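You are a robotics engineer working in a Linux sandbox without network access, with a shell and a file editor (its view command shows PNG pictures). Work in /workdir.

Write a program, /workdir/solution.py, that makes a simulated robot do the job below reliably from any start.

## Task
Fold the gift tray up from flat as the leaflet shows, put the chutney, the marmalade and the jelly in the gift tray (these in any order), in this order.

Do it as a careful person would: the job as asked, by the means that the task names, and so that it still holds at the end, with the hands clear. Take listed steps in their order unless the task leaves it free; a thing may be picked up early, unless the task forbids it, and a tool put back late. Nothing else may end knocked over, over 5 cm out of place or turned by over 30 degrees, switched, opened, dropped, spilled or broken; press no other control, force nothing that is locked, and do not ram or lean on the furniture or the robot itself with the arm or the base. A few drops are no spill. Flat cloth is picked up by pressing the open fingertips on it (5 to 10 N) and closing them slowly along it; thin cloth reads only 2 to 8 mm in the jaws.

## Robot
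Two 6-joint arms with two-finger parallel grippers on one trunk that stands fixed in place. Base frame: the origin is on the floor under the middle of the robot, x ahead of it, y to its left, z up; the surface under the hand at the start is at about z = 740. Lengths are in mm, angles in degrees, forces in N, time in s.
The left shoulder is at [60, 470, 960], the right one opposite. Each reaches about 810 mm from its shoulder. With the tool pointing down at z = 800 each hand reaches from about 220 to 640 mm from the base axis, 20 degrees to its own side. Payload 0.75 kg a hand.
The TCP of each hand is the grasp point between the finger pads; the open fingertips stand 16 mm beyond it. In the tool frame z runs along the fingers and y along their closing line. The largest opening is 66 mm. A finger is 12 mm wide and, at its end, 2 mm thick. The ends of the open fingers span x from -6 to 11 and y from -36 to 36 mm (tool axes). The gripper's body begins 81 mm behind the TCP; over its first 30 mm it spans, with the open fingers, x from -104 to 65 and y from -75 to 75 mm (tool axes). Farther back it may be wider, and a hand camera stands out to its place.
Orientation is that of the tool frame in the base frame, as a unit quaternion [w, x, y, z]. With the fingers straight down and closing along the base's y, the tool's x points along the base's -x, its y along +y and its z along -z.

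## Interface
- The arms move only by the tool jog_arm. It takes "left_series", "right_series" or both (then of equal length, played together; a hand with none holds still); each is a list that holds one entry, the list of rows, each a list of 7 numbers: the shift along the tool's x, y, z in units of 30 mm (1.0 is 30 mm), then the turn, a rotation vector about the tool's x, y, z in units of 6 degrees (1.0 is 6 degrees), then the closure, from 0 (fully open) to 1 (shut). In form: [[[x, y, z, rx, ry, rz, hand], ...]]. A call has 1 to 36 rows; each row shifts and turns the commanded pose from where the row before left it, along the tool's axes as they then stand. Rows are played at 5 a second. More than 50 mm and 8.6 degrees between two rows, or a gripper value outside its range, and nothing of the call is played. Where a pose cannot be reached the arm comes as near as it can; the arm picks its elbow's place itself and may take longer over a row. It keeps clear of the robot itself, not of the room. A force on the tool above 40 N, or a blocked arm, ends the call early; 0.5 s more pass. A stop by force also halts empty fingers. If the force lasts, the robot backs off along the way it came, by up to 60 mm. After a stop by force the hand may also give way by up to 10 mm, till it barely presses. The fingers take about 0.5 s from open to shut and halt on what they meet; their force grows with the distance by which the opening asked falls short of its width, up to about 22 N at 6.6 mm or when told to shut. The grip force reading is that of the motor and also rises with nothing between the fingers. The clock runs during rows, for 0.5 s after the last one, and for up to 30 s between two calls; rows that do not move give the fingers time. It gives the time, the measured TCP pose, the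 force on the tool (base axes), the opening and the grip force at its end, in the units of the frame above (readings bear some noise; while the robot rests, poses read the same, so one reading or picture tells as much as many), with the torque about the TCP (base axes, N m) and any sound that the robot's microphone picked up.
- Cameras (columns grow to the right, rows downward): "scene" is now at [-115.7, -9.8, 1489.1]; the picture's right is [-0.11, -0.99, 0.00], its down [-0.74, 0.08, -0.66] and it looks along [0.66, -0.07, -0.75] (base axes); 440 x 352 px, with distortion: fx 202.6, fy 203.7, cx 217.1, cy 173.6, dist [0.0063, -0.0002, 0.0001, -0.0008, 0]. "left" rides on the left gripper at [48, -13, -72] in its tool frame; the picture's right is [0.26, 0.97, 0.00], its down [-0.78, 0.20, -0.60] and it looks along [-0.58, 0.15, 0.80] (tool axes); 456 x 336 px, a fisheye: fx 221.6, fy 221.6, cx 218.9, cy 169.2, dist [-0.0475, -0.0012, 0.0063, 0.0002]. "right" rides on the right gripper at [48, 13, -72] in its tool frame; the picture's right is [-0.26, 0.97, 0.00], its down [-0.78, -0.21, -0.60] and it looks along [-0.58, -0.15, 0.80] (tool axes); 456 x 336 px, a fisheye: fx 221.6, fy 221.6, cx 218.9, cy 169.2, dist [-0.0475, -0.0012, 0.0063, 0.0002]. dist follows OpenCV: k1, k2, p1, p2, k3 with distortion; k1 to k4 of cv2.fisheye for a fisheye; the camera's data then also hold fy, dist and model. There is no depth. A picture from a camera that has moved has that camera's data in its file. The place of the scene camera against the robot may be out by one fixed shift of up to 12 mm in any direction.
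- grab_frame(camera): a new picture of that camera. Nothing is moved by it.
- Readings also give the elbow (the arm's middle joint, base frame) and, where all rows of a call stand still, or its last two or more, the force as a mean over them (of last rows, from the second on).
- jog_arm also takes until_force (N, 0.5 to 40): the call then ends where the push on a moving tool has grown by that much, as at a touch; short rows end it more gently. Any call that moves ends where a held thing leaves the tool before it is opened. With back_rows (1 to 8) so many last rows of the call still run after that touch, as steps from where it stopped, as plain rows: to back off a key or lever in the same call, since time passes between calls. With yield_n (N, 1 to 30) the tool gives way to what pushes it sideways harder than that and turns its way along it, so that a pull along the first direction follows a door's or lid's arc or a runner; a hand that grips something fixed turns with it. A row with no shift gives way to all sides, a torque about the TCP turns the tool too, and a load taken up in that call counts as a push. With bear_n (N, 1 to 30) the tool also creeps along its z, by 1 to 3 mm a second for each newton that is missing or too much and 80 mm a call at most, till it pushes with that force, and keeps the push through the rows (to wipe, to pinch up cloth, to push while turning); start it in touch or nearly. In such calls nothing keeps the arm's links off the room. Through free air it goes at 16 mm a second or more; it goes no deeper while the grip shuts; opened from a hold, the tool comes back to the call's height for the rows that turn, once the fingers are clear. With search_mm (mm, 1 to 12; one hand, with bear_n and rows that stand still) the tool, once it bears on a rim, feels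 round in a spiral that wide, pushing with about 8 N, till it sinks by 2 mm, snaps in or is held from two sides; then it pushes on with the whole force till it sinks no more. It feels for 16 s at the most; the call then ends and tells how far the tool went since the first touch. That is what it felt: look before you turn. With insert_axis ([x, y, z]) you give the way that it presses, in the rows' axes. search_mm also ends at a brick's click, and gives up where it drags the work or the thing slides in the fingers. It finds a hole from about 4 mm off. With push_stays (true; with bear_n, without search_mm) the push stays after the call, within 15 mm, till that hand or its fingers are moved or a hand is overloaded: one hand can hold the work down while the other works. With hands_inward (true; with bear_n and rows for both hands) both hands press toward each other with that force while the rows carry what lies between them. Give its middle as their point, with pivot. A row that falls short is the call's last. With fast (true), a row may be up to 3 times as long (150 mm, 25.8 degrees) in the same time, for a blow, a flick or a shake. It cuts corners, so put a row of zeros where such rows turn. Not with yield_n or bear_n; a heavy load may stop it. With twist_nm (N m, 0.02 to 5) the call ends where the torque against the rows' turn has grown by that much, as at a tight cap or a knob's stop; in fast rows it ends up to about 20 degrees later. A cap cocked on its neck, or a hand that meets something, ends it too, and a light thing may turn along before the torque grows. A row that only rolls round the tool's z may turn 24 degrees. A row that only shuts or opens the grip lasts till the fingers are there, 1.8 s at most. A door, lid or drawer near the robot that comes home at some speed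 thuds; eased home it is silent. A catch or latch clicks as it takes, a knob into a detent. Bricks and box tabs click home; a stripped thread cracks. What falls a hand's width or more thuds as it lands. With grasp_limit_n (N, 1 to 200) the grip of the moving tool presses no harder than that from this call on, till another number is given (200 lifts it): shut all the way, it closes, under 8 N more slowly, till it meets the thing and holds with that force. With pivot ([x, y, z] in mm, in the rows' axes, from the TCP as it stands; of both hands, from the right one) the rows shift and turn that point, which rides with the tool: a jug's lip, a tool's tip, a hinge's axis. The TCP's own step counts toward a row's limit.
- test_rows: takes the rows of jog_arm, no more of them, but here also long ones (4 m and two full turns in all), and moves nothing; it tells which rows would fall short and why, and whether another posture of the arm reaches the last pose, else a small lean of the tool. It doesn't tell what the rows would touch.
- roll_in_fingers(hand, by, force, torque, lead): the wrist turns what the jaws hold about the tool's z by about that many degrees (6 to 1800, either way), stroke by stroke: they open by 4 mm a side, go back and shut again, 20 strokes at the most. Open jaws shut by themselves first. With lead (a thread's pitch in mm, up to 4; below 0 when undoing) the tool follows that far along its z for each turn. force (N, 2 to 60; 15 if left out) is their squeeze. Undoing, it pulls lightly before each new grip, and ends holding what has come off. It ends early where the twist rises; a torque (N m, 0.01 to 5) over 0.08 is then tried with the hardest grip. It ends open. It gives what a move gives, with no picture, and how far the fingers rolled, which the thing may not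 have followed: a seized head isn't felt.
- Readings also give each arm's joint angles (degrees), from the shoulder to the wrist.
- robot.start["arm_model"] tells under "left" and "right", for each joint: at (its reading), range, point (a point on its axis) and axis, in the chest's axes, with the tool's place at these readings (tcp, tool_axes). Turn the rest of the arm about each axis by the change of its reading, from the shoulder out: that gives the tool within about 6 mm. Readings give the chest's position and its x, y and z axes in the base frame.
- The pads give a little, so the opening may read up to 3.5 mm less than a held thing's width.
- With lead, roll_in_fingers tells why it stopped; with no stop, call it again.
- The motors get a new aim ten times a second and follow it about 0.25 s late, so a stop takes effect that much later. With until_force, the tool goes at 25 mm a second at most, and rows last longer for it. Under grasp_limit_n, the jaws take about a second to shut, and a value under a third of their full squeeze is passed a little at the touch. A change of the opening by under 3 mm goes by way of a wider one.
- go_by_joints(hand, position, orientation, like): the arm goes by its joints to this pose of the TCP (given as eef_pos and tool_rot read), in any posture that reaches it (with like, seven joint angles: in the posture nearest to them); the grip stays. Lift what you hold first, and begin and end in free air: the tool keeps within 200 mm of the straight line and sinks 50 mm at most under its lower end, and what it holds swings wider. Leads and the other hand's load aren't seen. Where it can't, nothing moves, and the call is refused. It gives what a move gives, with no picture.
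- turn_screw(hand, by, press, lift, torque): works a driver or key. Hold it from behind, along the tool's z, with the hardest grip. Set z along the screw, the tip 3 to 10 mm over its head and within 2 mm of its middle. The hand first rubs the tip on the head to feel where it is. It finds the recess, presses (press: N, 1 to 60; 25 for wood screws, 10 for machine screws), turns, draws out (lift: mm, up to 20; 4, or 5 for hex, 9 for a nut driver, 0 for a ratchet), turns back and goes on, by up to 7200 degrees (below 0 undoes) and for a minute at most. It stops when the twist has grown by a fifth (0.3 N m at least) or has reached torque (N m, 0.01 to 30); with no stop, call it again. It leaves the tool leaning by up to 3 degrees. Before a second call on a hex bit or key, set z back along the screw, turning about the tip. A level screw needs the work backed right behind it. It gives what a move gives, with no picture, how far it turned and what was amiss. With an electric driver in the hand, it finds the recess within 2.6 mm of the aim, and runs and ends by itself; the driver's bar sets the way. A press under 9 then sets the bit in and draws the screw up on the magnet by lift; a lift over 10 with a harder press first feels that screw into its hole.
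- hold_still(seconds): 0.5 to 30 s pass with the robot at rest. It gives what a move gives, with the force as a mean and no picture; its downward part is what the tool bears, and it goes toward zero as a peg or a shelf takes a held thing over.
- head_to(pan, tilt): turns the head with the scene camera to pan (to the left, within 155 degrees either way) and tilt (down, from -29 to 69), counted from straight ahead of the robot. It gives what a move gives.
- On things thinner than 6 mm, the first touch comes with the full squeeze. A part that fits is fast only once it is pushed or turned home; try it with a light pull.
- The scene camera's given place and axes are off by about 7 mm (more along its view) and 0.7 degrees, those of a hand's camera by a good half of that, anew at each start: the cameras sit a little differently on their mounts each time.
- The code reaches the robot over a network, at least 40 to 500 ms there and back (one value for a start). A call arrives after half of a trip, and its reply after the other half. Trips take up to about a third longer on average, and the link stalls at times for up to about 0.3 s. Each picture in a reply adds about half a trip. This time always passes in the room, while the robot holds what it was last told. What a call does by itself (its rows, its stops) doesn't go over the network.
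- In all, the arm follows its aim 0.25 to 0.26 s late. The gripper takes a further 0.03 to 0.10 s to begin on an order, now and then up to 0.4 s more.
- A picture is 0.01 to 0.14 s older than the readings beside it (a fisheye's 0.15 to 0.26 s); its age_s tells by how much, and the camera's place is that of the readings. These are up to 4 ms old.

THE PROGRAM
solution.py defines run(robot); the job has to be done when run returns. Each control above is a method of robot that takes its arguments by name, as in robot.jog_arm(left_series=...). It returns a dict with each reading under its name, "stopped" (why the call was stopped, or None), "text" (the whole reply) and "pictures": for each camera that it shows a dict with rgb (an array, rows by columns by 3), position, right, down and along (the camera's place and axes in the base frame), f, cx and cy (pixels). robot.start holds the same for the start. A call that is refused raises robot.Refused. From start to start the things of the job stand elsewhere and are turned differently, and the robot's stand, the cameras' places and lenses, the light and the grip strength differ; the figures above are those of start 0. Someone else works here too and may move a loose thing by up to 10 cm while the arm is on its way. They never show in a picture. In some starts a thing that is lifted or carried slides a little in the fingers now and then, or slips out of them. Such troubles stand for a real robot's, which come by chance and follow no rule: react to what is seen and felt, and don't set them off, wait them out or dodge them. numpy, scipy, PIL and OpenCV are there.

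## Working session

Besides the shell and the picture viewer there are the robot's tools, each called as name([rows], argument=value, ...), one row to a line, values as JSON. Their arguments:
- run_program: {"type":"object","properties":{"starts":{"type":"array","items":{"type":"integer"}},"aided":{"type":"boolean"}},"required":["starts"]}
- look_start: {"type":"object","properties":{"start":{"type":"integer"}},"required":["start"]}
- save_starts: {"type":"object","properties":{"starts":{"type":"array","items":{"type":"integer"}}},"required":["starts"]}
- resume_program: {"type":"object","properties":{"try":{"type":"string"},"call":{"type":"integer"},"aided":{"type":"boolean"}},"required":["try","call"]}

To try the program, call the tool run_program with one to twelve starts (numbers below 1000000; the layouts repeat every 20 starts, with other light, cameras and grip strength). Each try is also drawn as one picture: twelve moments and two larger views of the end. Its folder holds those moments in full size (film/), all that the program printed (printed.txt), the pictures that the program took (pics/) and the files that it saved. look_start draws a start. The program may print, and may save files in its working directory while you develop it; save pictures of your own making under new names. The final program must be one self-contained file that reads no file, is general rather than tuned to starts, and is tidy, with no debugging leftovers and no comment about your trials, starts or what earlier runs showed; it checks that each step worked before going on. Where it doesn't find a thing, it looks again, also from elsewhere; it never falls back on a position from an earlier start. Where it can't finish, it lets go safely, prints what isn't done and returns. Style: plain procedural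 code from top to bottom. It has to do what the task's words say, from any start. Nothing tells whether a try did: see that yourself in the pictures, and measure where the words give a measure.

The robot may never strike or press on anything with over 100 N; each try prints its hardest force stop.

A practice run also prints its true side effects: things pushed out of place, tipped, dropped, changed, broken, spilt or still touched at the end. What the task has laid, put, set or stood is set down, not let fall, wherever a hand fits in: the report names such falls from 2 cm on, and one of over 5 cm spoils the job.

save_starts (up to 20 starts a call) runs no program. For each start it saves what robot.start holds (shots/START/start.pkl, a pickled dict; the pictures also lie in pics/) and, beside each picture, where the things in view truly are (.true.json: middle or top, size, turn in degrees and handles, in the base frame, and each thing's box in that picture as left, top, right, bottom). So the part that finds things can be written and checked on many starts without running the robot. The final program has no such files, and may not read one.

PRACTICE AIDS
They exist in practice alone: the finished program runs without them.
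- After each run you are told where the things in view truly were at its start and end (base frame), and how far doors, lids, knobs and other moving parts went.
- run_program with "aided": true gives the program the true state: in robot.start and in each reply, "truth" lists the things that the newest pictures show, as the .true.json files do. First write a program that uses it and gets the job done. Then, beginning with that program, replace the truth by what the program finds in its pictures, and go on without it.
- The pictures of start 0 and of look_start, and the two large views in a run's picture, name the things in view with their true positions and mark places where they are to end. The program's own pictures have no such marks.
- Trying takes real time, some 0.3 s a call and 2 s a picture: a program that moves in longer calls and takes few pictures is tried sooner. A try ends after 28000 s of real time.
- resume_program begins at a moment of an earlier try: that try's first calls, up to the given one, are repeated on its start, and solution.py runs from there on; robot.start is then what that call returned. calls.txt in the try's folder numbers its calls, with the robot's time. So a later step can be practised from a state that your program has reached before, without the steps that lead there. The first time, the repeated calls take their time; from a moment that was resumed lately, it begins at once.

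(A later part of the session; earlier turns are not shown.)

```bash
cd /workdir && cat src/i_fold.py
```

```text
# ---- Folding

def pad_at(x, y, z, side, R):
    """Where the open left hand has to be for the finger on that side of the tray to be at this point."""
    return at(x, y, z) + 33 * side * R[:, 1]


def finger_beside_edge(side, y, R, force):
    """Set the open left hand down with its outer finger on the table, just outside a long edge of the card."""
    hover("left", pad_at(104 * side, y, 70, side, R), R)
    move("left", to(pad_at(112 * side, y, 15, side, R), step=12), to(rows=2))
    look("left", close=True)
    touch("left", pad_at(109 * side, y, 0, side, R), force)


def loosen_wall(sx):
    """Break a long wall's crease: pin the wall down and lift the rest of the card by the opposite edge."""
    y = (0 if sx > 0 else 80) - world["origin"][1]
    if sx > 0:
        hold("right", 69, y - 30, 18, lean_x=np.interp(world["origin"][0], [415, 440], [6, -2]))
    else:
        hold("right", -np.clip(world["depth"] - 27, 63, 69), y - 30, 18, lean_x=-12)
    R = within_reach("left", at(35 - 45 * sx, y, 0), facing(90, -7 * sx))
    finger_beside_edge(-sx, y, R, 5)
    inward = sx * world["axes"][:, 0]

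    def edge(a, push, **pace):
        c, s = np.cos(np.radians(a)), np.sin(np.radians(a))
        force = push[0] * (c * inward - s * UP) + push[1] * (s * inward + c * UP)
        return to(pad_at(sx * (HALF_WIDTH - 163 * c), y, 163 * s, -sx, R), push=force, **pace)

    move_both({"left": [edge(0, (5, -5), rows=4), edge(0, (7, -2.5), rows=6), edge(0, (7, -1), rows=3)],
               "right": [to(push=-18 * UP - 3 * inward, rows=10)]})
    move("left", edge(2, (7, 0.3), step=1.5), edge(6, (7, 0.6), step=3), *[edge(a, (6.5 + sx, 1.3), step=4) for a in (13, 25, 36, 46 - 4 * sx)], to())
    move("left", *[edge(a, (2.7, 1.2), step=6) for a in (35, 26, 18, 12)])
    move_both({"left": [to(push=0 * UP, rows=2), to(pad_at(-114 * sx, y, 22, -sx, R), rows=4)], "right": [to(push=-18 * UP, rows=2)]})
    expect(("wall", sx), 10)


def raise_wall(sx):
    """Sweep a long wall up and far over the floor, so that it springs back to upright."""
    y = 80 if sx > 0 else 35
    hold("right", 1 - 3 * sx, y - 77, 20, lean_x=0 if sx > 0 else 7, lean_y=32)
    R = within_reach("left", at(80 * sx, y, 0), facing(90, 10, 22) if sx > 0 else facing(82, -13, 18))
    first = max(9, angle("wall", sx))
    finger_beside_edge(sx, y, R, 2)
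    inward, overlap = -sx * world["axes"][:, 0], min(11, WALL * np.sin(np.radians(first)))

    def sweep(a, effort=1, rows=1):
        c, s = np.cos(np.radians(a)), np.sin(np.radians(a))
        out, z = (WALL * c + 1.5 * s - overlap / 3, WALL * s - overlap) if a < 72 else (35 * c + 1.5 * s, 35 * s - 1.5 * c)
        force = (4.5 + 0.35 * max(0, a - 127)) * (s * inward + c * UP)
        return to(pad_at(sx * (HALF_WIDTH + out), y, z, sx, R), push=effort * force + 3 * max(0, 1 - a / 50) * inward, rows=rows)

    angles = np.r_[np.arange(first, 100, 6), np.arange(100, 164, 3), 163, 163]
    move("left", to(sweep(first)["tip"] - 8 * inward, push=0 * UP, rows=2, step=10), sweep(first, 0, rows=4))
    move_both({"left": [sweep(a) for a in angles],
               "right": [to(push=-22 * UP - 4 * np.sin(np.radians(max(a, 90))) * min(1, a / 50) * inward) for a in angles]})
    if true_pose("left")[0][2] > sweep(163)["tip"][2] + 7:
        move("left", sweep(163, 1.4, rows=4), to(rows=2))
    move("left", *[sweep(a, 0) for a in np.linspace(160, 90, 6)], to(pad_at(sx * (HALF_WIDTH + 17), y, 40, sx, R)))
    expect(("wall", sx), 85)
    expect(("ear", sx, -1), -36, -36)


def fold_ears(hand):
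    """Sweep the two ears at the hand's end far in, so that they spring back to lie across the end."""
    sy = SIDE[hand]
    hold(OTHER[hand], 0, -20 * sy, 15)
    hover(hand, *over_end(hand))

    def sweep(sx, a, z=13, clear=0, step=8):
        along, off, lean = [np.interp(a, [-50, 0, 45, 90, 130, 170], values)
                            for values in ([40, 43, 42, 38, 34, 30], [12, 7, 8, 13, 17, 11], [3, 14, 16, 6, 0, 0])]
        c, s = np.cos(np.radians(a)), np.sin(np.radians(a))
        tip = at(sx * (62 - along * s + (off + clear) * c), sy * (EAR_CREASE + along * c + (off + clear) * s), z)
        return to(tip, within_reach(hand, tip, facing(0, sx * lean, sy * lean)), 0, step=step)

    for sx in (1, -1):
        if not ear_is_in(sx, sy):
            move(hand, sweep(sx, -50, 80, 8, 30), sweep(sx, -50, 14, 8, 12))
            move(hand, *[sweep(sx, a, np.interp(a, [45, 120], [14, 10])) for a in np.linspace(-50, 172, 21)], to())
            move(hand, *[sweep(sx, a) for a in np.linspace(156, 90, 5)], sweep(sx, 80, 80, 0, 12))
            expect(("ear", sx, sy), 88)
            # The sweep presses the long wall outward; nudge it upright again.
            R = within_reach(hand, at(88 * sx, 100 * sy, 35), facing(0))
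            move(hand, *[to(at(x * sx, 100 * sy, z), R, step=step) for x, z, step in ((90, 70, 25), (90, 35, 12), (66, 35, 5), (66, 35, 5), (80, 40, 8), (80, 80, 15))])


def ear_is_in(sx, sy):
    return angle("ear", sx, sy) > 70


def loosen_end(hand):
    """Break an end wall's crease: take the near wall and tip the tray up on that end."""
    sy = SIDE[hand]
    hover(hand, at(-35, 130 * sy, 90), facing(-90 * sy))
    grip, R, pivot = at(-59.5, 78 * sy, 7), facing(-90 * sy, 0, -10 * sy), at(0, HALF_LENGTH * sy, 0)
    move(hand, to(at(-63, 74 * sy, 64), R, 30, step=12), to(), to(grip, step=12), to(gap=0, rows=4), to(rows=2))

    def tip_up(a):
        turn = from_rotvec(-sy * np.radians(a) * world["axes"][:, 0])
        return to(pivot + turn @ (grip - pivot) + 7 * UP * min(1, a / 12), turn @ R)

    move(hand, *[tip_up(a) for a in np.linspace(0, 50, 13)], to())
    move(hand, *[tip_up(a) for a in np.linspace(50, 0, 11)], to(rows=2), to(gap=30, rows=3), to(at(-63, 74 * sy, 65), step=15))
    expect(("outer", sy), 20)


def roll_end(hand):
    """Push the end wall up, roll the inner wall over the ears, pinch the two and push the tabs into their slots."""
    sy = SIDE[hand]
    hold(OTHER[hand], 0, -10 * sy, 16, lean_y=28)
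    hover(hand, *over_end(hand))
    inward = -sy * world["axes"][:, 1]
    rest = vec(*[angle(name, sy) for name in END])

    def finger(out, z, gap=66, push=0 * UP, lean=0, **pace):
        """A leg for the finger nearer to the tray's middle."""
        R = facing(0, 0, sy * lean)
        return to(at(0, sy * (HALF_LENGTH + out), z) + sy * gap / 2 * R[:, 1], R, gap, push, **pace)

    def on_inner_wall(angles, along):
        turns = np.radians(np.cumsum(angles))
        return [WALL, RIM, along] @ np.c_[np.cos(turns), np.sin(turns)] + CARD / 2 * vec(np.sin(turns[2]), 1 - np.cos(turns[2]))

    if rest[1] + rest[2] < 40:
        move(hand, finger(108, 75, 20, step=15), finger(108, 14, 20, step=12))
        touch(hand, finger(108, 0, 20)["tip"], 0)
        legs = [finger(*on_inner_wall([a, min(5, a / 5), min(5, a / 5)], INNER + 1) + [6.6, -14], 20 if a < 45 else 66,
                       inward * min(3, 1.2 / np.sin(np.radians(a))), step=8) for a in np.linspace(10, 90, 17)]
        legs += [finger(-24, 68, 66, inward, step=4.5), finger(-24, 52, 46, -4 * UP, step=4.5), finger(-25, 40, 35, -3 * UP, step=4.5)]
    else:
        # An end that has sprung back from an earlier roll needs the other finger behind its outer wall.
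        z = np.clip(on_inner_wall(rest, 24)[1], 52, 62)
        legs = [finger(50, 105, 36, lean=40), finger(50, z, 36, lean=40, step=12), finger(-20, z, 36, inward, 40, step=6),
                finger(-26, 49, 35, inward - 3 * UP, 36, step=4.5)]
    world["clicks"] = 0
    move(hand, *legs, finger(-26, 32, 28, -4 * UP, step=4.5), finger(-25, 15, 28, -2.5 * UP, step=4.5), to())
    for gap in (6.5, 5, 3):
        # Closing on the way up lifts the tabs over the floor; sliding down pinched drags them into the slots.
        move(hand, finger(-20, 17, 22, 2 * UP, rows=2), finger(-14, 22, 16, 4 * UP, rows=2), finger(-8, 26, 10, 4 * UP, rows=2), to())
        if width(hand) > 16:
            break
        move(hand, to(gap=gap, push=0 * UP), to(rows=2))
        move(hand, finger(-3 - gap / 2, 12, gap, -12 * UP, rows=6), to(rows=2))
        rest_at(hand, finger(-3 - gap / 2, in_tray(true_pose(hand)[0])[2], gap)["tip"])
        move(hand, to(push=0 * UP, rows=2), finger(-23, 18, 28, rows=3), finger(-25, 15, 28))
        if world["clicks"]:
            break
    move(hand, finger(-30, 20, 40, rows=2), finger(-30, 60, 48, step=12))
    expect(("outer", sy), *([90, 90, 90] if world["clicks"] else [50, 54, 45]))


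def seat_end(hand):
    """Press on the rim over both tabs, so that they are home."""
    sy = SIDE[hand]
    R = within_reach(hand, at(0, 112 * sy, WALL), facing(-90 * sy))
    hover(hand, at(0, 115 * sy, 75), R)
    move(hand, to(at(0, 115 * sy, 56), step=7))
    settle(hand)
    move(hand, to(at(0, 115 * sy, 47), step=4), to(at(0, 115 * sy, 43), push=-18 * UP, rows=4), to(rows=2), to(at(0, 115 * sy, 60), push=0 * UP, rows=4))
    world["seated"].add(sy)
```

```bash
cd /workdir && cat src/j_main.py src/h_room.py src/f_hands.py
```

```text
# ---- The job

def attempt(what, step):
    """Try a step till it tells that it is done, looking round before each try."""
    for tries in range(6):
        try:
            if tries:
                let_go()
            look_round()
            if step(tries):
                return
            print(f"{what}: not done yet")
        except (Trouble, world["robot"].Refused) as trouble:
            print(f"{what}: {trouble}")
    let_go()
    raise Trouble(f"could not {what}")


def fold(what, action, hand, creases, is_done):
    """One step of the folding, checked by measuring these creases with this hand's camera."""
    def step(tries):
        make_room()
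        if tries:
            inspect(hand, creases)
        if not is_done():
            action()
            inspect(hand, creases)
        return is_done()

    if not is_done():
        attempt(what, step)


def fold_tray():
    walls = [("wall", sx) for sx in SIGNS]
    fold("loosen the far wall", lambda: loosen_wall(1), "left", walls[1:], lambda: angle("wall", 1) > 8)
    fold("loosen the near wall", lambda: loosen_wall(-1), "left", walls, lambda: angle("wall", -1) > 3)
    for sx, name in ((1, "far"), (-1, "near")):
        fold(f"raise the {name} wall", lambda: raise_wall(sx), "left", walls, lambda: angle("wall", sx) > 75)
    for hand, sy in SIDE.items():
        ears = [("ear", sx, sy) for sx in SIGNS]
        fold(f"fold the {hand} ears in", lambda: fold_ears(hand), hand, walls + ears, lambda: all(ear_is_in(sx, sy) for sx in SIGNS))
    for hand, sy in SIDE.items():
        end = [(name, sy) for name in END]
        world["clicks"] = 0
        fold(f"loosen the {hand} end", lambda: loosen_end(hand), hand, end[:1], lambda: angle("outer", sy) > 11)
        fold(f"roll the {hand} end in", lambda: roll_end(hand), hand, end, lambda: world["clicks"] and angle("outer", sy) > 78)
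        fold(f"seat the {hand} end", lambda: seat_end(hand), hand, end, lambda: sy in world["seated"] and angle("outer", sy) > 78)


def pack_jars():
    for _ in range(3):
        right, middle, left = sorted(JARS, key=lambda name: in_tray(world["jars"][name])[1])
        for name, y in ((middle, 0), (right, -66), (left, 66)):
            if not is_packed(name):
                with suppress(Trouble):
                    attempt(f"put the {name} in", lambda tries: pack(name, y))
        look_round()
        if all(is_packed(name) for name in JARS):
            return
    raise Trouble("not all jars stand in the tray")


def begin(robot):
    world.update(robot=robot, reply=robot.start, angles=np.zeros(len(CREASES)), jars={}, lying={}, seated=set(), clicks=0)
    world["casts"] = {camera: measure_cast(picture) for camera, picture in robot.start["pictures"].items()}
    for hand in HANDS:
        arms[hand] = {"command": reading(hand), "bias": np.zeros(6), "gap": 66.0,
                      "shift": np.zeros(3), "twist": np.eye(3), "errors": [np.zeros(4)], "spins": []}
        calibrate_camera(hand, add_colours(robot.start["pictures"][hand], world["casts"][hand]))
    for hand in HANDS:
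        take_stock(hand)


def run(robot):
    try:
        begin(robot)
        fold_tray()
        pack_jars()
        print("The tray is folded and holds the three jars.")
    except (Trouble, robot.Refused) as trouble:
        undone = ["folding the tray"] * (len(world["seated"]) < 2)
        undone += [f"putting the {name} in" for name in JARS if name not in world["jars"] or not is_packed(name)]
        print(f"Stopped: {trouble}. Not done: {', '.join(undone)}.")


# ---- Making room for the folding

def work_place():
    """Where both hands reach all of the card: with a strip of table before it or, where that is too far off, jutting out."""
    edge = world["origin"][0] - world["depth"]
    x = max(390, edge + 124) if world["edge"] < 303 else edge + 92
    return vec(x, 0.4 * (x - 390) + 5, TABLE)


def is_in_place():
    # A finger can't lift the card's edge where that lies flush with the table's.
    liftable = walls_up() or world["depth"] > 113 or 82 < world["depth"] < 100
    return liftable and apart(world["origin"], work_place()) < 25 and abs(yaw_of(world["axes"])) < 9


def slide_poses():
    """The tray's poses on its way to the work place."""
    origin, yaw = world["origin"], yaw_of(world["axes"])
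    steps = 2 + int(max(apart(origin, work_place()) / 7, abs(yaw) / 2.5))
    return [(origin + t * (work_place() - origin), rot("z", (1 - t) * yaw)) for t in np.linspace(0, 1, steps)]


def is_in_the_way(feet, margin=0):
    """Whether the card or the hands would meet a jar at a place (or at each of many), in sliding the tray or in folding it."""
    poses = [(world["origin"], world["axes"])] if is_in_place() else slide_poses()
    zones = [(poses[-1], (189, 252)), (poses[-1], (64, 304))] + [(pose, size) for pose in poses for size in ((150, 215), (106, 264))]
    return np.any([np.all(np.abs((feet - origin) @ axes)[..., :2] < vec(*size) + margin, -1) for (origin, axes), size in zones], 0)


def free_spots(name, margin, farthest):
    """Spots of bare table for a jar, beside the work place; the best come first."""
    feet, picture = world["jars"], world["view"]
    xs, ys = np.arange(max(world["edge"] + 50, 280), 760, 15), np.arange(min([-345] + [foot[1] for foot in feet.values()]), 480, 15)
    covered = from_above(picture, camera_of(picture), picture["pink"] * (picture["light"] > 0.5), xs, ys, TABLE).ravel() > 0.25
    grid = np.array([(x, y, TABLE) for x in xs for y in ys])
    clutter = grid[covered & ~is_in_the_way(grid, 25)]

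    def cost(spot):
        stretch = min(apart(spot, shoulder(hand)) for hand in HANDS) - 550
        return apart(spot, feet[name]) + max(0, 350 - spot[0]) + 8 * np.sum(np.linalg.norm(clutter - spot, axis=1) < 120) + 5 * max(0, stretch)

    spots = grid[~is_in_the_way(grid, margin) & (grid[:, 0] < farthest)]
    return sorted((spot for spot in spots if all(apart(spot, other) > 65 + margin for other in others(name))), key=cost)


def park(name):
    """Stand a jar on the best free spot that is in reach."""
    for spot in free_spots(name, 25, 640) + free_spots(name, 10, 690):
        if plan_carry(name, spot):
            return move_jar(name, spot)
    raise Trouble(f"there is no free place for the {name}")


def slide_tray():
    """Press on the card with both hands and slide it to the work place."""
    spots, views = {}, []
    for hand in HANDS:
        spots[hand] = vec(0, SIDE[hand] * (60 if walls_up() else np.clip(100 - SIDE[hand] * world["origin"][1], 90, 190)), 0)
        hold(hand, 0, spots[hand][1], 9, lean_y=17)
        views.append(np.r_[world["origin"], yaw_of(world["axes"])])
    *origin, yaw = np.mean(views, 0)
    world.update(origin=vec(*origin), axes=rot("z", yaw))
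    poses, paths, ends = slide_poses(), {}, {}
    for hand in HANDS:
        tips = np.array([place + axes @ spots[hand] for place, axes in poses])
        tips += arms[hand]["goal"][0] - tips[0]
        upright = rot("x", -17 * SIDE[hand]) @ DOWN
        paths[hand] = [to(tip, within_reach(hand, tip, upright), push=-9 * UP + 1.5 * unit(tip - last)) for last, tip in zip(tips, tips[1:])]
        ends[hand] = tips[-1]
    for _ in range(4):
        move_both({hand: paths[hand] + [to()] for hand in HANDS})
        short = {hand: (ends[hand] - true_pose(hand)[0]) * [1, 1, 0] for hand in HANDS}
        stretch = (short["left"] - short["right"]) * [0, 0.5, 0]
        short = {hand: short[hand] - SIDE[hand] * stretch for hand in HANDS}
        if max(np.linalg.norm(left) for left in short.values()) < 4:
            break
        paths = {hand: [to(arms[hand]["goal"][0] + short[hand], step=5)] for hand in HANDS}
    for hand in HANDS:
        rest_at(hand, vec(*true_pose(hand)[0][:2], ends[hand][2]))
    move_both({hand: [to(push=-9 * UP, rows=2)] for hand in HANDS})
    world.update(origin=work_place(), axes=np.eye(3))
    inspect("left")


def look_round():
    move_both({hand: route_aside(hand) for hand in HANDS})
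    for hand in HANDS:
        if np.abs(inverse(hand, *reading(hand)) - arms[hand]["q"]).max() > 1.5:
            command(hand, arms[hand]["command"])
    survey()


def make_room():
    """Clear the jars out of the way and bring the tray to the work place."""
    for _ in range(8):
        blocking = [name for name in JARS if is_in_the_way(world["jars"][name])]
        if blocking:
            park(max(blocking, key=lambda name: abs(world["jars"][name][1])))
        elif is_in_place():
            return
        else:
            slide_tray()
            look_round()
    raise Trouble("there is no room to fold the tray")


# ---- Common moves

def route(hand, tip, R, gap=66):
    """The legs to a pose, by way of a height that clears the jars and the wrist's mid-range."""
    here, here_R = arms[hand]["goal"]
    start, end = [vec(point[0], point[1], max(point[2], TABLE + 105)) for point in (here, tip)]
    halfway = [to((start + end) / 2, DOWN, gap)] if abs(yaw_of(R @ DOWN) - yaw_of(here_R @ DOWN)) > 120 else []
    return [to(push=0 * UP, rows=3 if arms[hand]["push"].any() else 1), to(start, step=15),
            *halfway, to(end, R, gap), to(tip, step=15), to(rows=2)]


def route_aside(hand):
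    return route(hand, vec(300, 430 * SIDE[hand], 960), DOWN)


def hover(hand, tip, R):
    """Go to a pose over the tray and find the tray from there."""
    origin, axes = world["origin"], world["axes"]
    move(hand, *route(hand, tip, R))
    look(hand)
    if np.linalg.norm(world["origin"] - origin) > 45 or abs(yaw_of(axes.T @ world["axes"])) > 12:
        raise Trouble("the tray has been moved")


def touch(hand, tip, force):
    """Lower the fingertips on what lies at this point, take that for their true height, and press."""
    move(hand, to(tip + 3 * UP, step=4), to(tip - 2 * UP, push=-6 * UP, rows=4), to())
    above = true_pose(hand)[0][2] - tip[2]
    if above > 12:
        raise Trouble(f"something is under the {hand} hand")
    if above > -5:
        correct(hand, arms[hand]["shift"] - above * UP, arms[hand]["twist"])
        rest_at(hand, tip)
    move(hand, to(tip, push=-force * UP, rows=2))


def hold(hand, x, y, force, lean_x=0, lean_y=30):
    """Press the card to the table with closed fingers."""
    R = within_reach(hand, at(x, y, 0), rot("y", lean_x) @ rot("x", -lean_y * SIDE[hand]) @ DOWN)
    hover(hand, at(x, y, 75), R)
    move(hand, to(at(x, y, 60), within_reach(hand, at(x, y, 0), R), 0, rows=3), to(at(x, y, 15), step=12))
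    touch(hand, at(x, y, CARD), force)


def over_end(hand):
    """The pose over the hand's end of the tray from which its camera sees all of the card."""
    return at(0, 190 * SIDE[hand], 85), facing(-90 * SIDE[hand])


def inspect(hand, creases=()):
    """Let the tray go and measure these creases."""
    move_both({hand: route(hand, *over_end(hand)), OTHER[hand]: route_aside(OTHER[hand])})
    world.pop("yaw", None)
    look(hand, creases)


def lower_jar(hand, expected):
    """Lower a held jar in small steps till it is felt to stand, which is expected with the fingertips at this height."""
    x, y, start = tip = arms[hand]["goal"][0]
    step, halts = np.clip(apart(tip, shoulder(hand)) ** 2 / 35000, 3.5, 8), 0
    for z in np.arange(start - step, expected - 17, -step):
        before = true_pose(hand)[0][2]
        if not holds_jar(hand) or halts > (before > expected + 12):
            break
        move(hand, to(vec(x, y, z), step=4))
        halts += before - true_pose(hand)[0][2] < 0.55 * step
    rest_at(hand, vec(x, y, true_pose(hand)[0][2]))
    move(hand, to())


def let_go():
    """After a mishap: ease off, set a held jar down, open the fingers unless one would be driven into the table, and rise."""
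    for hand in HANDS:
        take_stock(hand)
        if holds_jar(hand):
            lower_jar(hand, TABLE + 20)
        if abs(arms[hand]["goal"][1][2, 1]) < 0.3 or width(hand) > 30:
            jaws(hand, 66)
    for hand in sorted(HANDS, key=width, reverse=True):
        move(hand, *route(hand, *arms[hand]["goal"])[:2])
```

```bash
cd /workdir && cat src/e_look.py
```

```text
# ---- Finding the tray and the jars

JAR_RADIUS, LID_RADIUS, JAR_HEIGHT = 23.5, 22.3, 62.0
JARS = ("chutney", "marmalade", "jelly")
FINGER_EDGE = np.array([[-16.7, 33, -60.2], [-5, 33, 0], [4.9, 32.7, 0], [13.7, 52, -43.2]])


def at(x, y, z):
    """A point given in the tray's axes."""
    return world["origin"] + world["axes"] @ vec(x, y, z)


def facing(spin, lean_x=0.0, lean_y=0.0):
    """Tool axes: spun about the vertical, the body leaning toward the tray's x and y."""
    return world["axes"] @ rot("y", lean_x) @ rot("x", -lean_y) @ rot("z", spin) @ DOWN


def in_tray(point):
    return (point - world["origin"]) @ world["axes"]


def angle(*key):
    return world["angles"][CREASES.index(key)]


def walls_up():
    return max(angle("wall", sx) for sx in SIGNS) > 30


def expect(key, *angles):
    first = CREASES.index(key)
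    world["angles"][first:first + len(angles)] = angles


def yaw_of(R):
    return np.degrees(np.arctan2(R[1, 0] - R[0, 1], R[0, 0] + R[1, 1]))


def grab(camera):
    return add_colours(world["robot"].grab_frame(camera=camera)["pictures"][camera], world["casts"][camera])


def calibrate_camera(hand, picture):
    """The camera's pose on the gripper, from where the open fingers show in its picture."""
    tip, R = reading(hand)
    place, axes = camera_of(picture)
    camera = (R.T @ (place - tip), R.T @ axes)
    points, ways = [], []
    for sy in SIGNS:
        edge = FINGER_EDGE * [1, sy, 1]
        for a, b, n in zip(edge, edge[1:], (20, 8, 20)):
            points += [a + (b - a) * (i + 1) / (n + 1) for i in range(n)]
            ways += [sy * unit(b - a)] * n
    points = np.array(points)
    along = project(picture, camera, points + ways) - project(picture, camera, points)
    normals = along[:, ::-1] * [1, -1] / np.linalg.norm(along, axis=1, keepdims=True)
    best = np.zeros(3)
    for step, blur in ((2, 3), (0.6, 1.5), (0.15, 0.8)):
        light = cv2.GaussianBlur(np.clip(picture["light"], 0.25, 0.7), (0, 0), blur)
        shifts = best + step * np.mgrid[-6:7, -6:7, -6:7].reshape(3, -1).T
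        pixels = project(picture, camera, points - shifts[:, None])
        contrast = sample(light, pixels + (blur + 0.7) * normals) - sample(light, pixels - (blur + 0.7) * normals)
        best = shifts[np.argmax(contrast.mean(1))]
    arms[hand]["camera"] = (camera[0] + best, camera[1])


def hand_camera(hand):
    tip, R = true_pose(hand)
    return tip + R @ arms[hand]["camera"][0], R @ arms[hand]["camera"][1]


def hide_jars(picture, camera, feet):
    """Leave the jars out of what the picture tells about the card."""
    ring = [(JAR_RADIUS + 6) * rot("z", a)[0] + z * UP for a in range(0, 360, 20) for z in (0, JAR_HEIGHT + 4)]
    for foot in feet:
        seen = (foot + ring - camera[0]) @ camera[1]
        if seen[:, 2].min() > 0:
            hull = cv2.convexHull(to_pixels(picture, seen).astype(np.int32))
            for layer in ("light", "card"):
                cv2.fillConvexPoly(picture[layer], hull, 0)


def look(hand, creases=(), close=False):
    """Find the tray with a hand's camera: its place, its creases' angles, and the hand's true height and lean."""
    arm, picture = arms[hand], grab(hand)
    if not close:
        height, *lean = np.median(arm["errors"], 0)
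        correct(hand, height * UP, from_rotvec(lean))
    place, axes = hand_camera(hand)
    hide_jars(picture, (place, axes), world["jars"].values())
    camera, angles = (in_tray(place), world["axes"].T @ axes), world["angles"]
    known = 1 / min(len(arm["errors"]) ** 2, 3 if creases and not walls_up() else 10)
    doubt = vec(4, 4, 1, 0.2, 0.2, 0.5) if close else vec(10, 10, 10 * known, 3 * known, 3 * known, 3)

    def fit_from(camera, start):
        loose = [0 if key[0] != "wall" and a > 70 else 12 if key in creases else 0 if abs(a) < 3 else 1.5 for key, a in zip(CREASES, start)]
        fit = fit_outline(picture, camera, start, np.r_[doubt, loose], (20, 12, 8, 5, 3, 3)[close:])
        return {**fit, "merit": fit["good"] * fit["share"] ** 2 * (1 if start is angles else 0.85)}

    guesses = [(camera, angles)]
    if not close:
        guesses.append((search_place(picture, camera, angles, (16, 8, 4, 2)), angles))
    if creases:
        guesses.append(search_creases(picture, *guesses[-1], 2 * creases))
    fit = max((fit_from(*guess) for guess in guesses), key=lambda fit: fit["merit"])
    points, share = (20, 0.4) if apart(fit["camera"][0], camera[0]) < 8 and len(world["seated"]) == 2 else (30, 0.6)
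    if fit["good"] < points or fit["share"] < share:
        raise Trouble(f"the {hand} camera doesn't make out the tray")
    R = fit["camera"][1] @ arm["camera"][1].T
    tip = fit["camera"][0] - R @ arm["camera"][0]
    read_tip, read_R = reading(hand)
    if "yaw" in world and len(arm["spins"]) < 7:
        arm["spins"].append(np.clip(world["yaw"] - yaw_of(read_R @ R.T), -7, 7))
    axes = rot("z", yaw_of(read_R @ R.T) + np.median(arm["spins"] or [0]))
    shift, twist = (TABLE + tip[2] - read_tip[2]) * UP, axes @ R @ read_R.T
    world.update(origin=read_tip + shift - axes @ tip, axes=axes, angles=fit["angles"])
    for key in creases:
        if key[0] == "ear":
            expect(key, measure_ear(picture, fit["camera"], fit["angles"], key))
    arm["errors"] = [np.r_[shift[2], to_rotvec(twist)]] + [error for error in arm["errors"] if error.any()]
    correct(hand, shift, twist)
    return fit


def from_above(picture, camera, image, xs, ys, z):
    """A layer of the picture, laid on a level plane: rows by x, columns by y."""
    grid = np.stack(np.meshgrid(xs, ys, [z], indexing="ij"), -1)[:, :, 0]
    return sample(image, project(picture, camera, grid))


def fit_tray(picture, origin, R):
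    """From a guess, how well the tray stands out in a picture of the scene camera, and its origin and axes."""
    place, axes = camera_of(picture)
    camera = search_place(picture, ((place - origin) @ R, R.T @ axes), world["angles"], (16, 8, 4))
    camera = fit_outline(picture, camera, world["angles"], np.r_[40, 40, 6, 0.5, 0.5, 4, np.zeros(len(CREASES))], (5, 3, 3))["camera"]
    mask = silhouette(picture, camera, world["angles"])
    core, ring = cv2.erode(mask, np.ones((3, 3))) > 0, cv2.dilate(mask, np.ones((11, 11))) > mask
    card = (picture["pink"] > 0.55) & (picture["light"] > 0.25)
    score = np.mean(card[core]) - np.mean(picture["card"][ring] > 0) if core.sum() > 700 else 0
    sights = (vec([0, 100, 0], [0, -100, 0]) - camera[0]) @ camera[1] @ axes.T
    left, right = place + sights * (TABLE - place[2]) / sights[:, 2:]
    return score, (left + right) / 2, rot("z", np.degrees(np.arctan2(right[0] - left[0], left[1] - right[1])))


def find_tray(picture):
    """The best fit of the tray, from its last known place and from the large pink patches not far from it."""
    xs, ys = np.arange(200, 760, 4.0), np.arange(-560, 560, 4.0)
    card = from_above(picture, camera_of(picture), picture["card"], xs, ys, TABLE) > 0
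    _, labels, stats, _ = cv2.connectedComponentsWithStats(cv2.morphologyEx(np.uint8(card), cv2.MORPH_OPEN, np.ones((5, 5))))
    guesses = [(world["origin"], world["axes"])] if "origin" in world else []
    for label in 1 + np.argsort(-stats[1:, cv2.CC_STAT_AREA])[:3]:
        i, j = np.nonzero(labels == label)
        middle, along = vec(xs[i].mean(), ys[j].mean(), TABLE), np.linalg.eigh(np.cov(i, j))[1][:, 1]
        if apart(middle, world.get("origin", middle)) < 180:
            guesses.append((middle, rot("z", np.degrees(np.arctan2(along[1], along[0])) % 180 - 90)))
    return max((fit_tray(picture, *guess) for guess in guesses), key=lambda fit: fit[0], default=(0, None, None))


def find_table_edge(picture):
    """How far ahead the table begins: the first dark line on the way from the tray to the robot."""
    xs = np.arange(world["origin"][0], 190, -2.0)
    light = from_above(picture, camera_of(picture), picture["light"], xs, np.arange(-280, 280, 8.0), TABLE) + 0.02
    fall = np.median(light[6:] / light[:-6], axis=1)
    first = np.argmax(np.r_[fall[:-1] < 0.85, True])
    return xs[first + np.argmin(fall[first:first + 6]) + 3]


def lid_colour(picture, name):
    red, blue = picture["red"], picture["blue"]
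    depth, steps, hue = {"chutney": (red, (0.22, 0.37, 0.55, 1.2), ramp(blue, 0.0, 0.12) * ramp(blue - 0.4 * red, 0.32, 0.2)),
                         "marmalade": (red - 0.3 * blue, (0.07, 0.2, 0.32, 0.8), ramp(blue, 0.14, 0.06) * ramp(red + 0.6 * blue, 0.65, 0.5)),
                         "jelly": (blue - 0.25 * picture["light"], (0.12, 0.21, 0.33, 0.8), ramp(blue - red, 0.03, 0.15) * ramp(red, -0.1, 0.0))}[name]
    return (np.interp(depth, steps, (0, 0.6, 1, 1.8)) * hue * ramp(picture["light"], 0.2, 0.3)).astype(np.float32)


def find_lid(picture, camera, name, xs, ys):
    """Where on a grid a disc of the lid's colour stands out most, its last known place being favoured, and how well."""
    colour = from_above(picture, camera, lid_colour(picture, name), xs, ys, TABLE + JAR_HEIGHT)
    n = int(45 / (xs[1] - xs[0]))
    x, y = np.mgrid[-n:n + 1, -n:n + 1] * (xs[1] - xs[0])
    spots = [np.hypot(x, y) < LID_RADIUS] + [np.hypot(x - 37 * np.cos(a), y - 37 * np.sin(a)) < 8 for a in np.arange(12) * np.pi / 6]
    disc, *ring = [cv2.filter2D(colour, -1, spot / spot.sum()) for spot in spots]
    score = disc - np.maximum(np.mean(ring, 0), np.minimum(ring[:6], ring[6:]).max(0))
    last = world["jars"].get(name, 0 * UP)
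    i, j = np.unravel_index(np.argmax(score + 0.12 * (np.hypot(xs[:, None] - last[0], ys - last[1]) < 50)), score.shape)
    return vec(xs[i], ys[j], TABLE), score[i, j]


def edge_strength(picture, camera, points, across):
    """How much the colour changes across these points."""
    inside, outside = [sample(picture["tones"], project(picture, camera, points + s * across)) for s in SIGNS]
    return np.sqrt(np.minimum(np.linalg.norm(inside - outside, axis=2), 0.8))


def fit_lid(picture, camera, foot, lower=6):
    """Lay an upright jar's rim on the picture's colour edges; gives the jar's foot and how clearly the rim is seen."""
    ways = np.array([rot("z", a)[0] for a in range(0, 360, 8)])
    weight = np.where(ways @ (camera[0] - foot) < JAR_RADIUS, 1, 0.3)
    for step, blur, levels in ((2.0, 1.8, lower // 2), (0.6, 1.2, 3)):
        feet = foot + step * np.mgrid[-6:7, -6:7, -levels:4].reshape(3, -1).T
        clearness = edge_strength(picture, camera, feet[:, None] + JAR_HEIGHT * UP + LID_RADIUS * ways, blur * ways) @ weight / weight.sum()
        foot = feet[np.argmax(clearness)]
    return foot, clearness.max()


def fit_heading(picture, camera, colour, middle, heading, step, n):
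    """The best place near this one for a jar lying with its lid this way: by its outline, its lid's colour and its dark neck."""
    axis, sight = rot("z", heading)[:, 0], camera[0] - middle
    side = unit(np.cross(axis, sight))

    def radial(degrees):
        return np.cos(np.radians(degrees)) * np.cross(side, axis) + np.sin(np.radians(degrees)) * side

    marks = [(along, 22.5, a, 0) for along in (-24, -18, -12, -6, 0, 21, 25, 29) for a in (-81, 81)]
    marks += [(19, LID_RADIUS, a, -1) for a in range(-60, 61, 12)]
    marks += [(along, r, a + 180 * (sight @ axis / along > 1), np.sign(along)) for along, r in ((-29, 20.5), (30.5, 22)) for a in range(-75, 76, 15)]
    along, r, a, end = np.array(marks).T[..., None]
    ways = np.where(end, np.cross(radial(a + 90), sight), radial(a))
    ways *= (1 + step / 2) / np.linalg.norm(ways, axis=1, keepdims=True)
    middles = (middle + step * np.mgrid[-n:n + 1, -n:n + 1, 0:1].reshape(3, -1).T)[:, None]
    band = radial(np.linspace(-52, 52, 7)[:, None])
    lid, neck, label = [project(picture, camera, middles + s * axis + radius * band) for s, radius in ((25, 22), (14, 19), (-12, 23))]
    darker = (sample(picture["tones"], label) - sample(picture["tones"], neck))[..., 0].mean(1)
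    score = edge_strength(picture, camera, middles + along * axis + r * radial(a), ways).mean(1)
    score += 0.3 * np.minimum(sample(colour, lid) - 0.6, 0).mean(1) + 0.2 * np.minimum(darker - 0.5, 0)
    return score.max(), middles[np.argmax(score), 0], heading


def fit_lying(picture, camera, name, near):
    """Lay a jar on its side on the picture; gives how clearly it is seen, its middle, and the heading of its lid."""
    colour = lid_colour(picture, name)
    fits = [fit_heading(picture, camera, colour, near + JAR_RADIUS * UP, heading, 3, 18) for heading in range(0, 360, 12)]
    fits = [fit_heading(picture, camera, colour, middle, heading + turn, 1.2, 4)
            for _, middle, heading in sorted(fits, key=lambda fit: fit[0])[-5:] for turn in range(-8, 9, 4)]
    return max(fits, key=lambda fit: fit[0])


def look_at_jar(hand, name):
    """Find a jar, upright or lying, with a hand's camera; gives how far it is from where it was thought to be."""
    picture, camera, near = grab(hand), hand_camera(hand), world["jars"][name]
    rest, fits = copy.deepcopy(picture), []
    while len(fits) < 3 and all(clearness < 0.6 for _, clearness in fits):
        foot, score = find_lid(rest, camera, name, near[0] + np.arange(-120, 121, 2.0), near[1] + np.arange(-120, 121, 2.0))
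        fits.append(fit_lid(picture, camera, foot + 4 * unit((foot - camera[0]) * [1, 1, 0])) if score > 0.15 else (foot, 0))
        hide_jars(rest, camera, [foot])
    foot, clearness = max(fits, key=lambda fit: fit[1])
    lying, middle, heading = fit_lying(picture, camera, name, on_table(fits[0][0])) if clearness < 0.7 else (0, None, None)
    if lying > max(0.48, clearness - 0.08):
        world["jars"][name], world["lying"][name] = on_table(middle), rot("z", heading)[:, 0]
    elif clearness > 0.45:
        world["jars"][name] = on_table(foot)
        world["lying"].pop(name, None)
        correct(hand, arms[hand]["shift"] + (TABLE - foot[2]) * UP, arms[hand]["twist"])
    else:
        raise Trouble(f"the {hand} camera doesn't see the {name}")
    return apart(world["jars"][name], near)


def find_jars(picture):
    feet, camera = {}, camera_of(picture)
    for name in ("jelly", "chutney", "marmalade"):
        foot, score = find_lid(picture, camera, name, np.arange(world["edge"] - 15, 760, 3.0), np.arange(-620, 620, 3.0))
        if score > 0.35:
            feet[name] = foot + 7 * unit((foot - camera[0]) * [1, 1, 0])
            hide_jars(picture, camera, [feet[name]])
    return feet


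def survey():
    """Find the tray and the jars with the scene camera, turning the head if one is missing; small shifts are left to the hands."""
    missing = {"tray", *JARS}
    for head in (None, (0, 52), (25, 48), (-25, 48)):
        if head:
            note(world["robot"].head_to(pan=head[0], tilt=head[1]))
        picture = grab("scene")
        score, origin, axes = find_tray(picture)
        if score < 0.55:
            continue
        if "origin" not in world or apart(origin, world["origin"]) > 35 or abs(yaw_of(axes.T @ world["axes"])) > 8:
            world.update(origin=origin, axes=axes)
        world.setdefault("edge", find_table_edge(picture))
        feet = {name: foot + world["origin"] - origin for name, foot in find_jars(picture).items()}
        world["jars"].update({name: foot for name, foot in feet.items() if apart(foot, world["jars"].get(name, 0 * UP)) > 25})
        world.update(view=picture, yaw=yaw_of(axes), depth=origin[0] - world["edge"])
        missing -= {"tray", *feet, *world["lying"]}
        if not missing:
            return
    # A jar that has been seen before is looked for again by the hand that takes it.
    if missing - set(world["jars"]):
        raise Trouble("the tray or a jar is not to be seen")
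```

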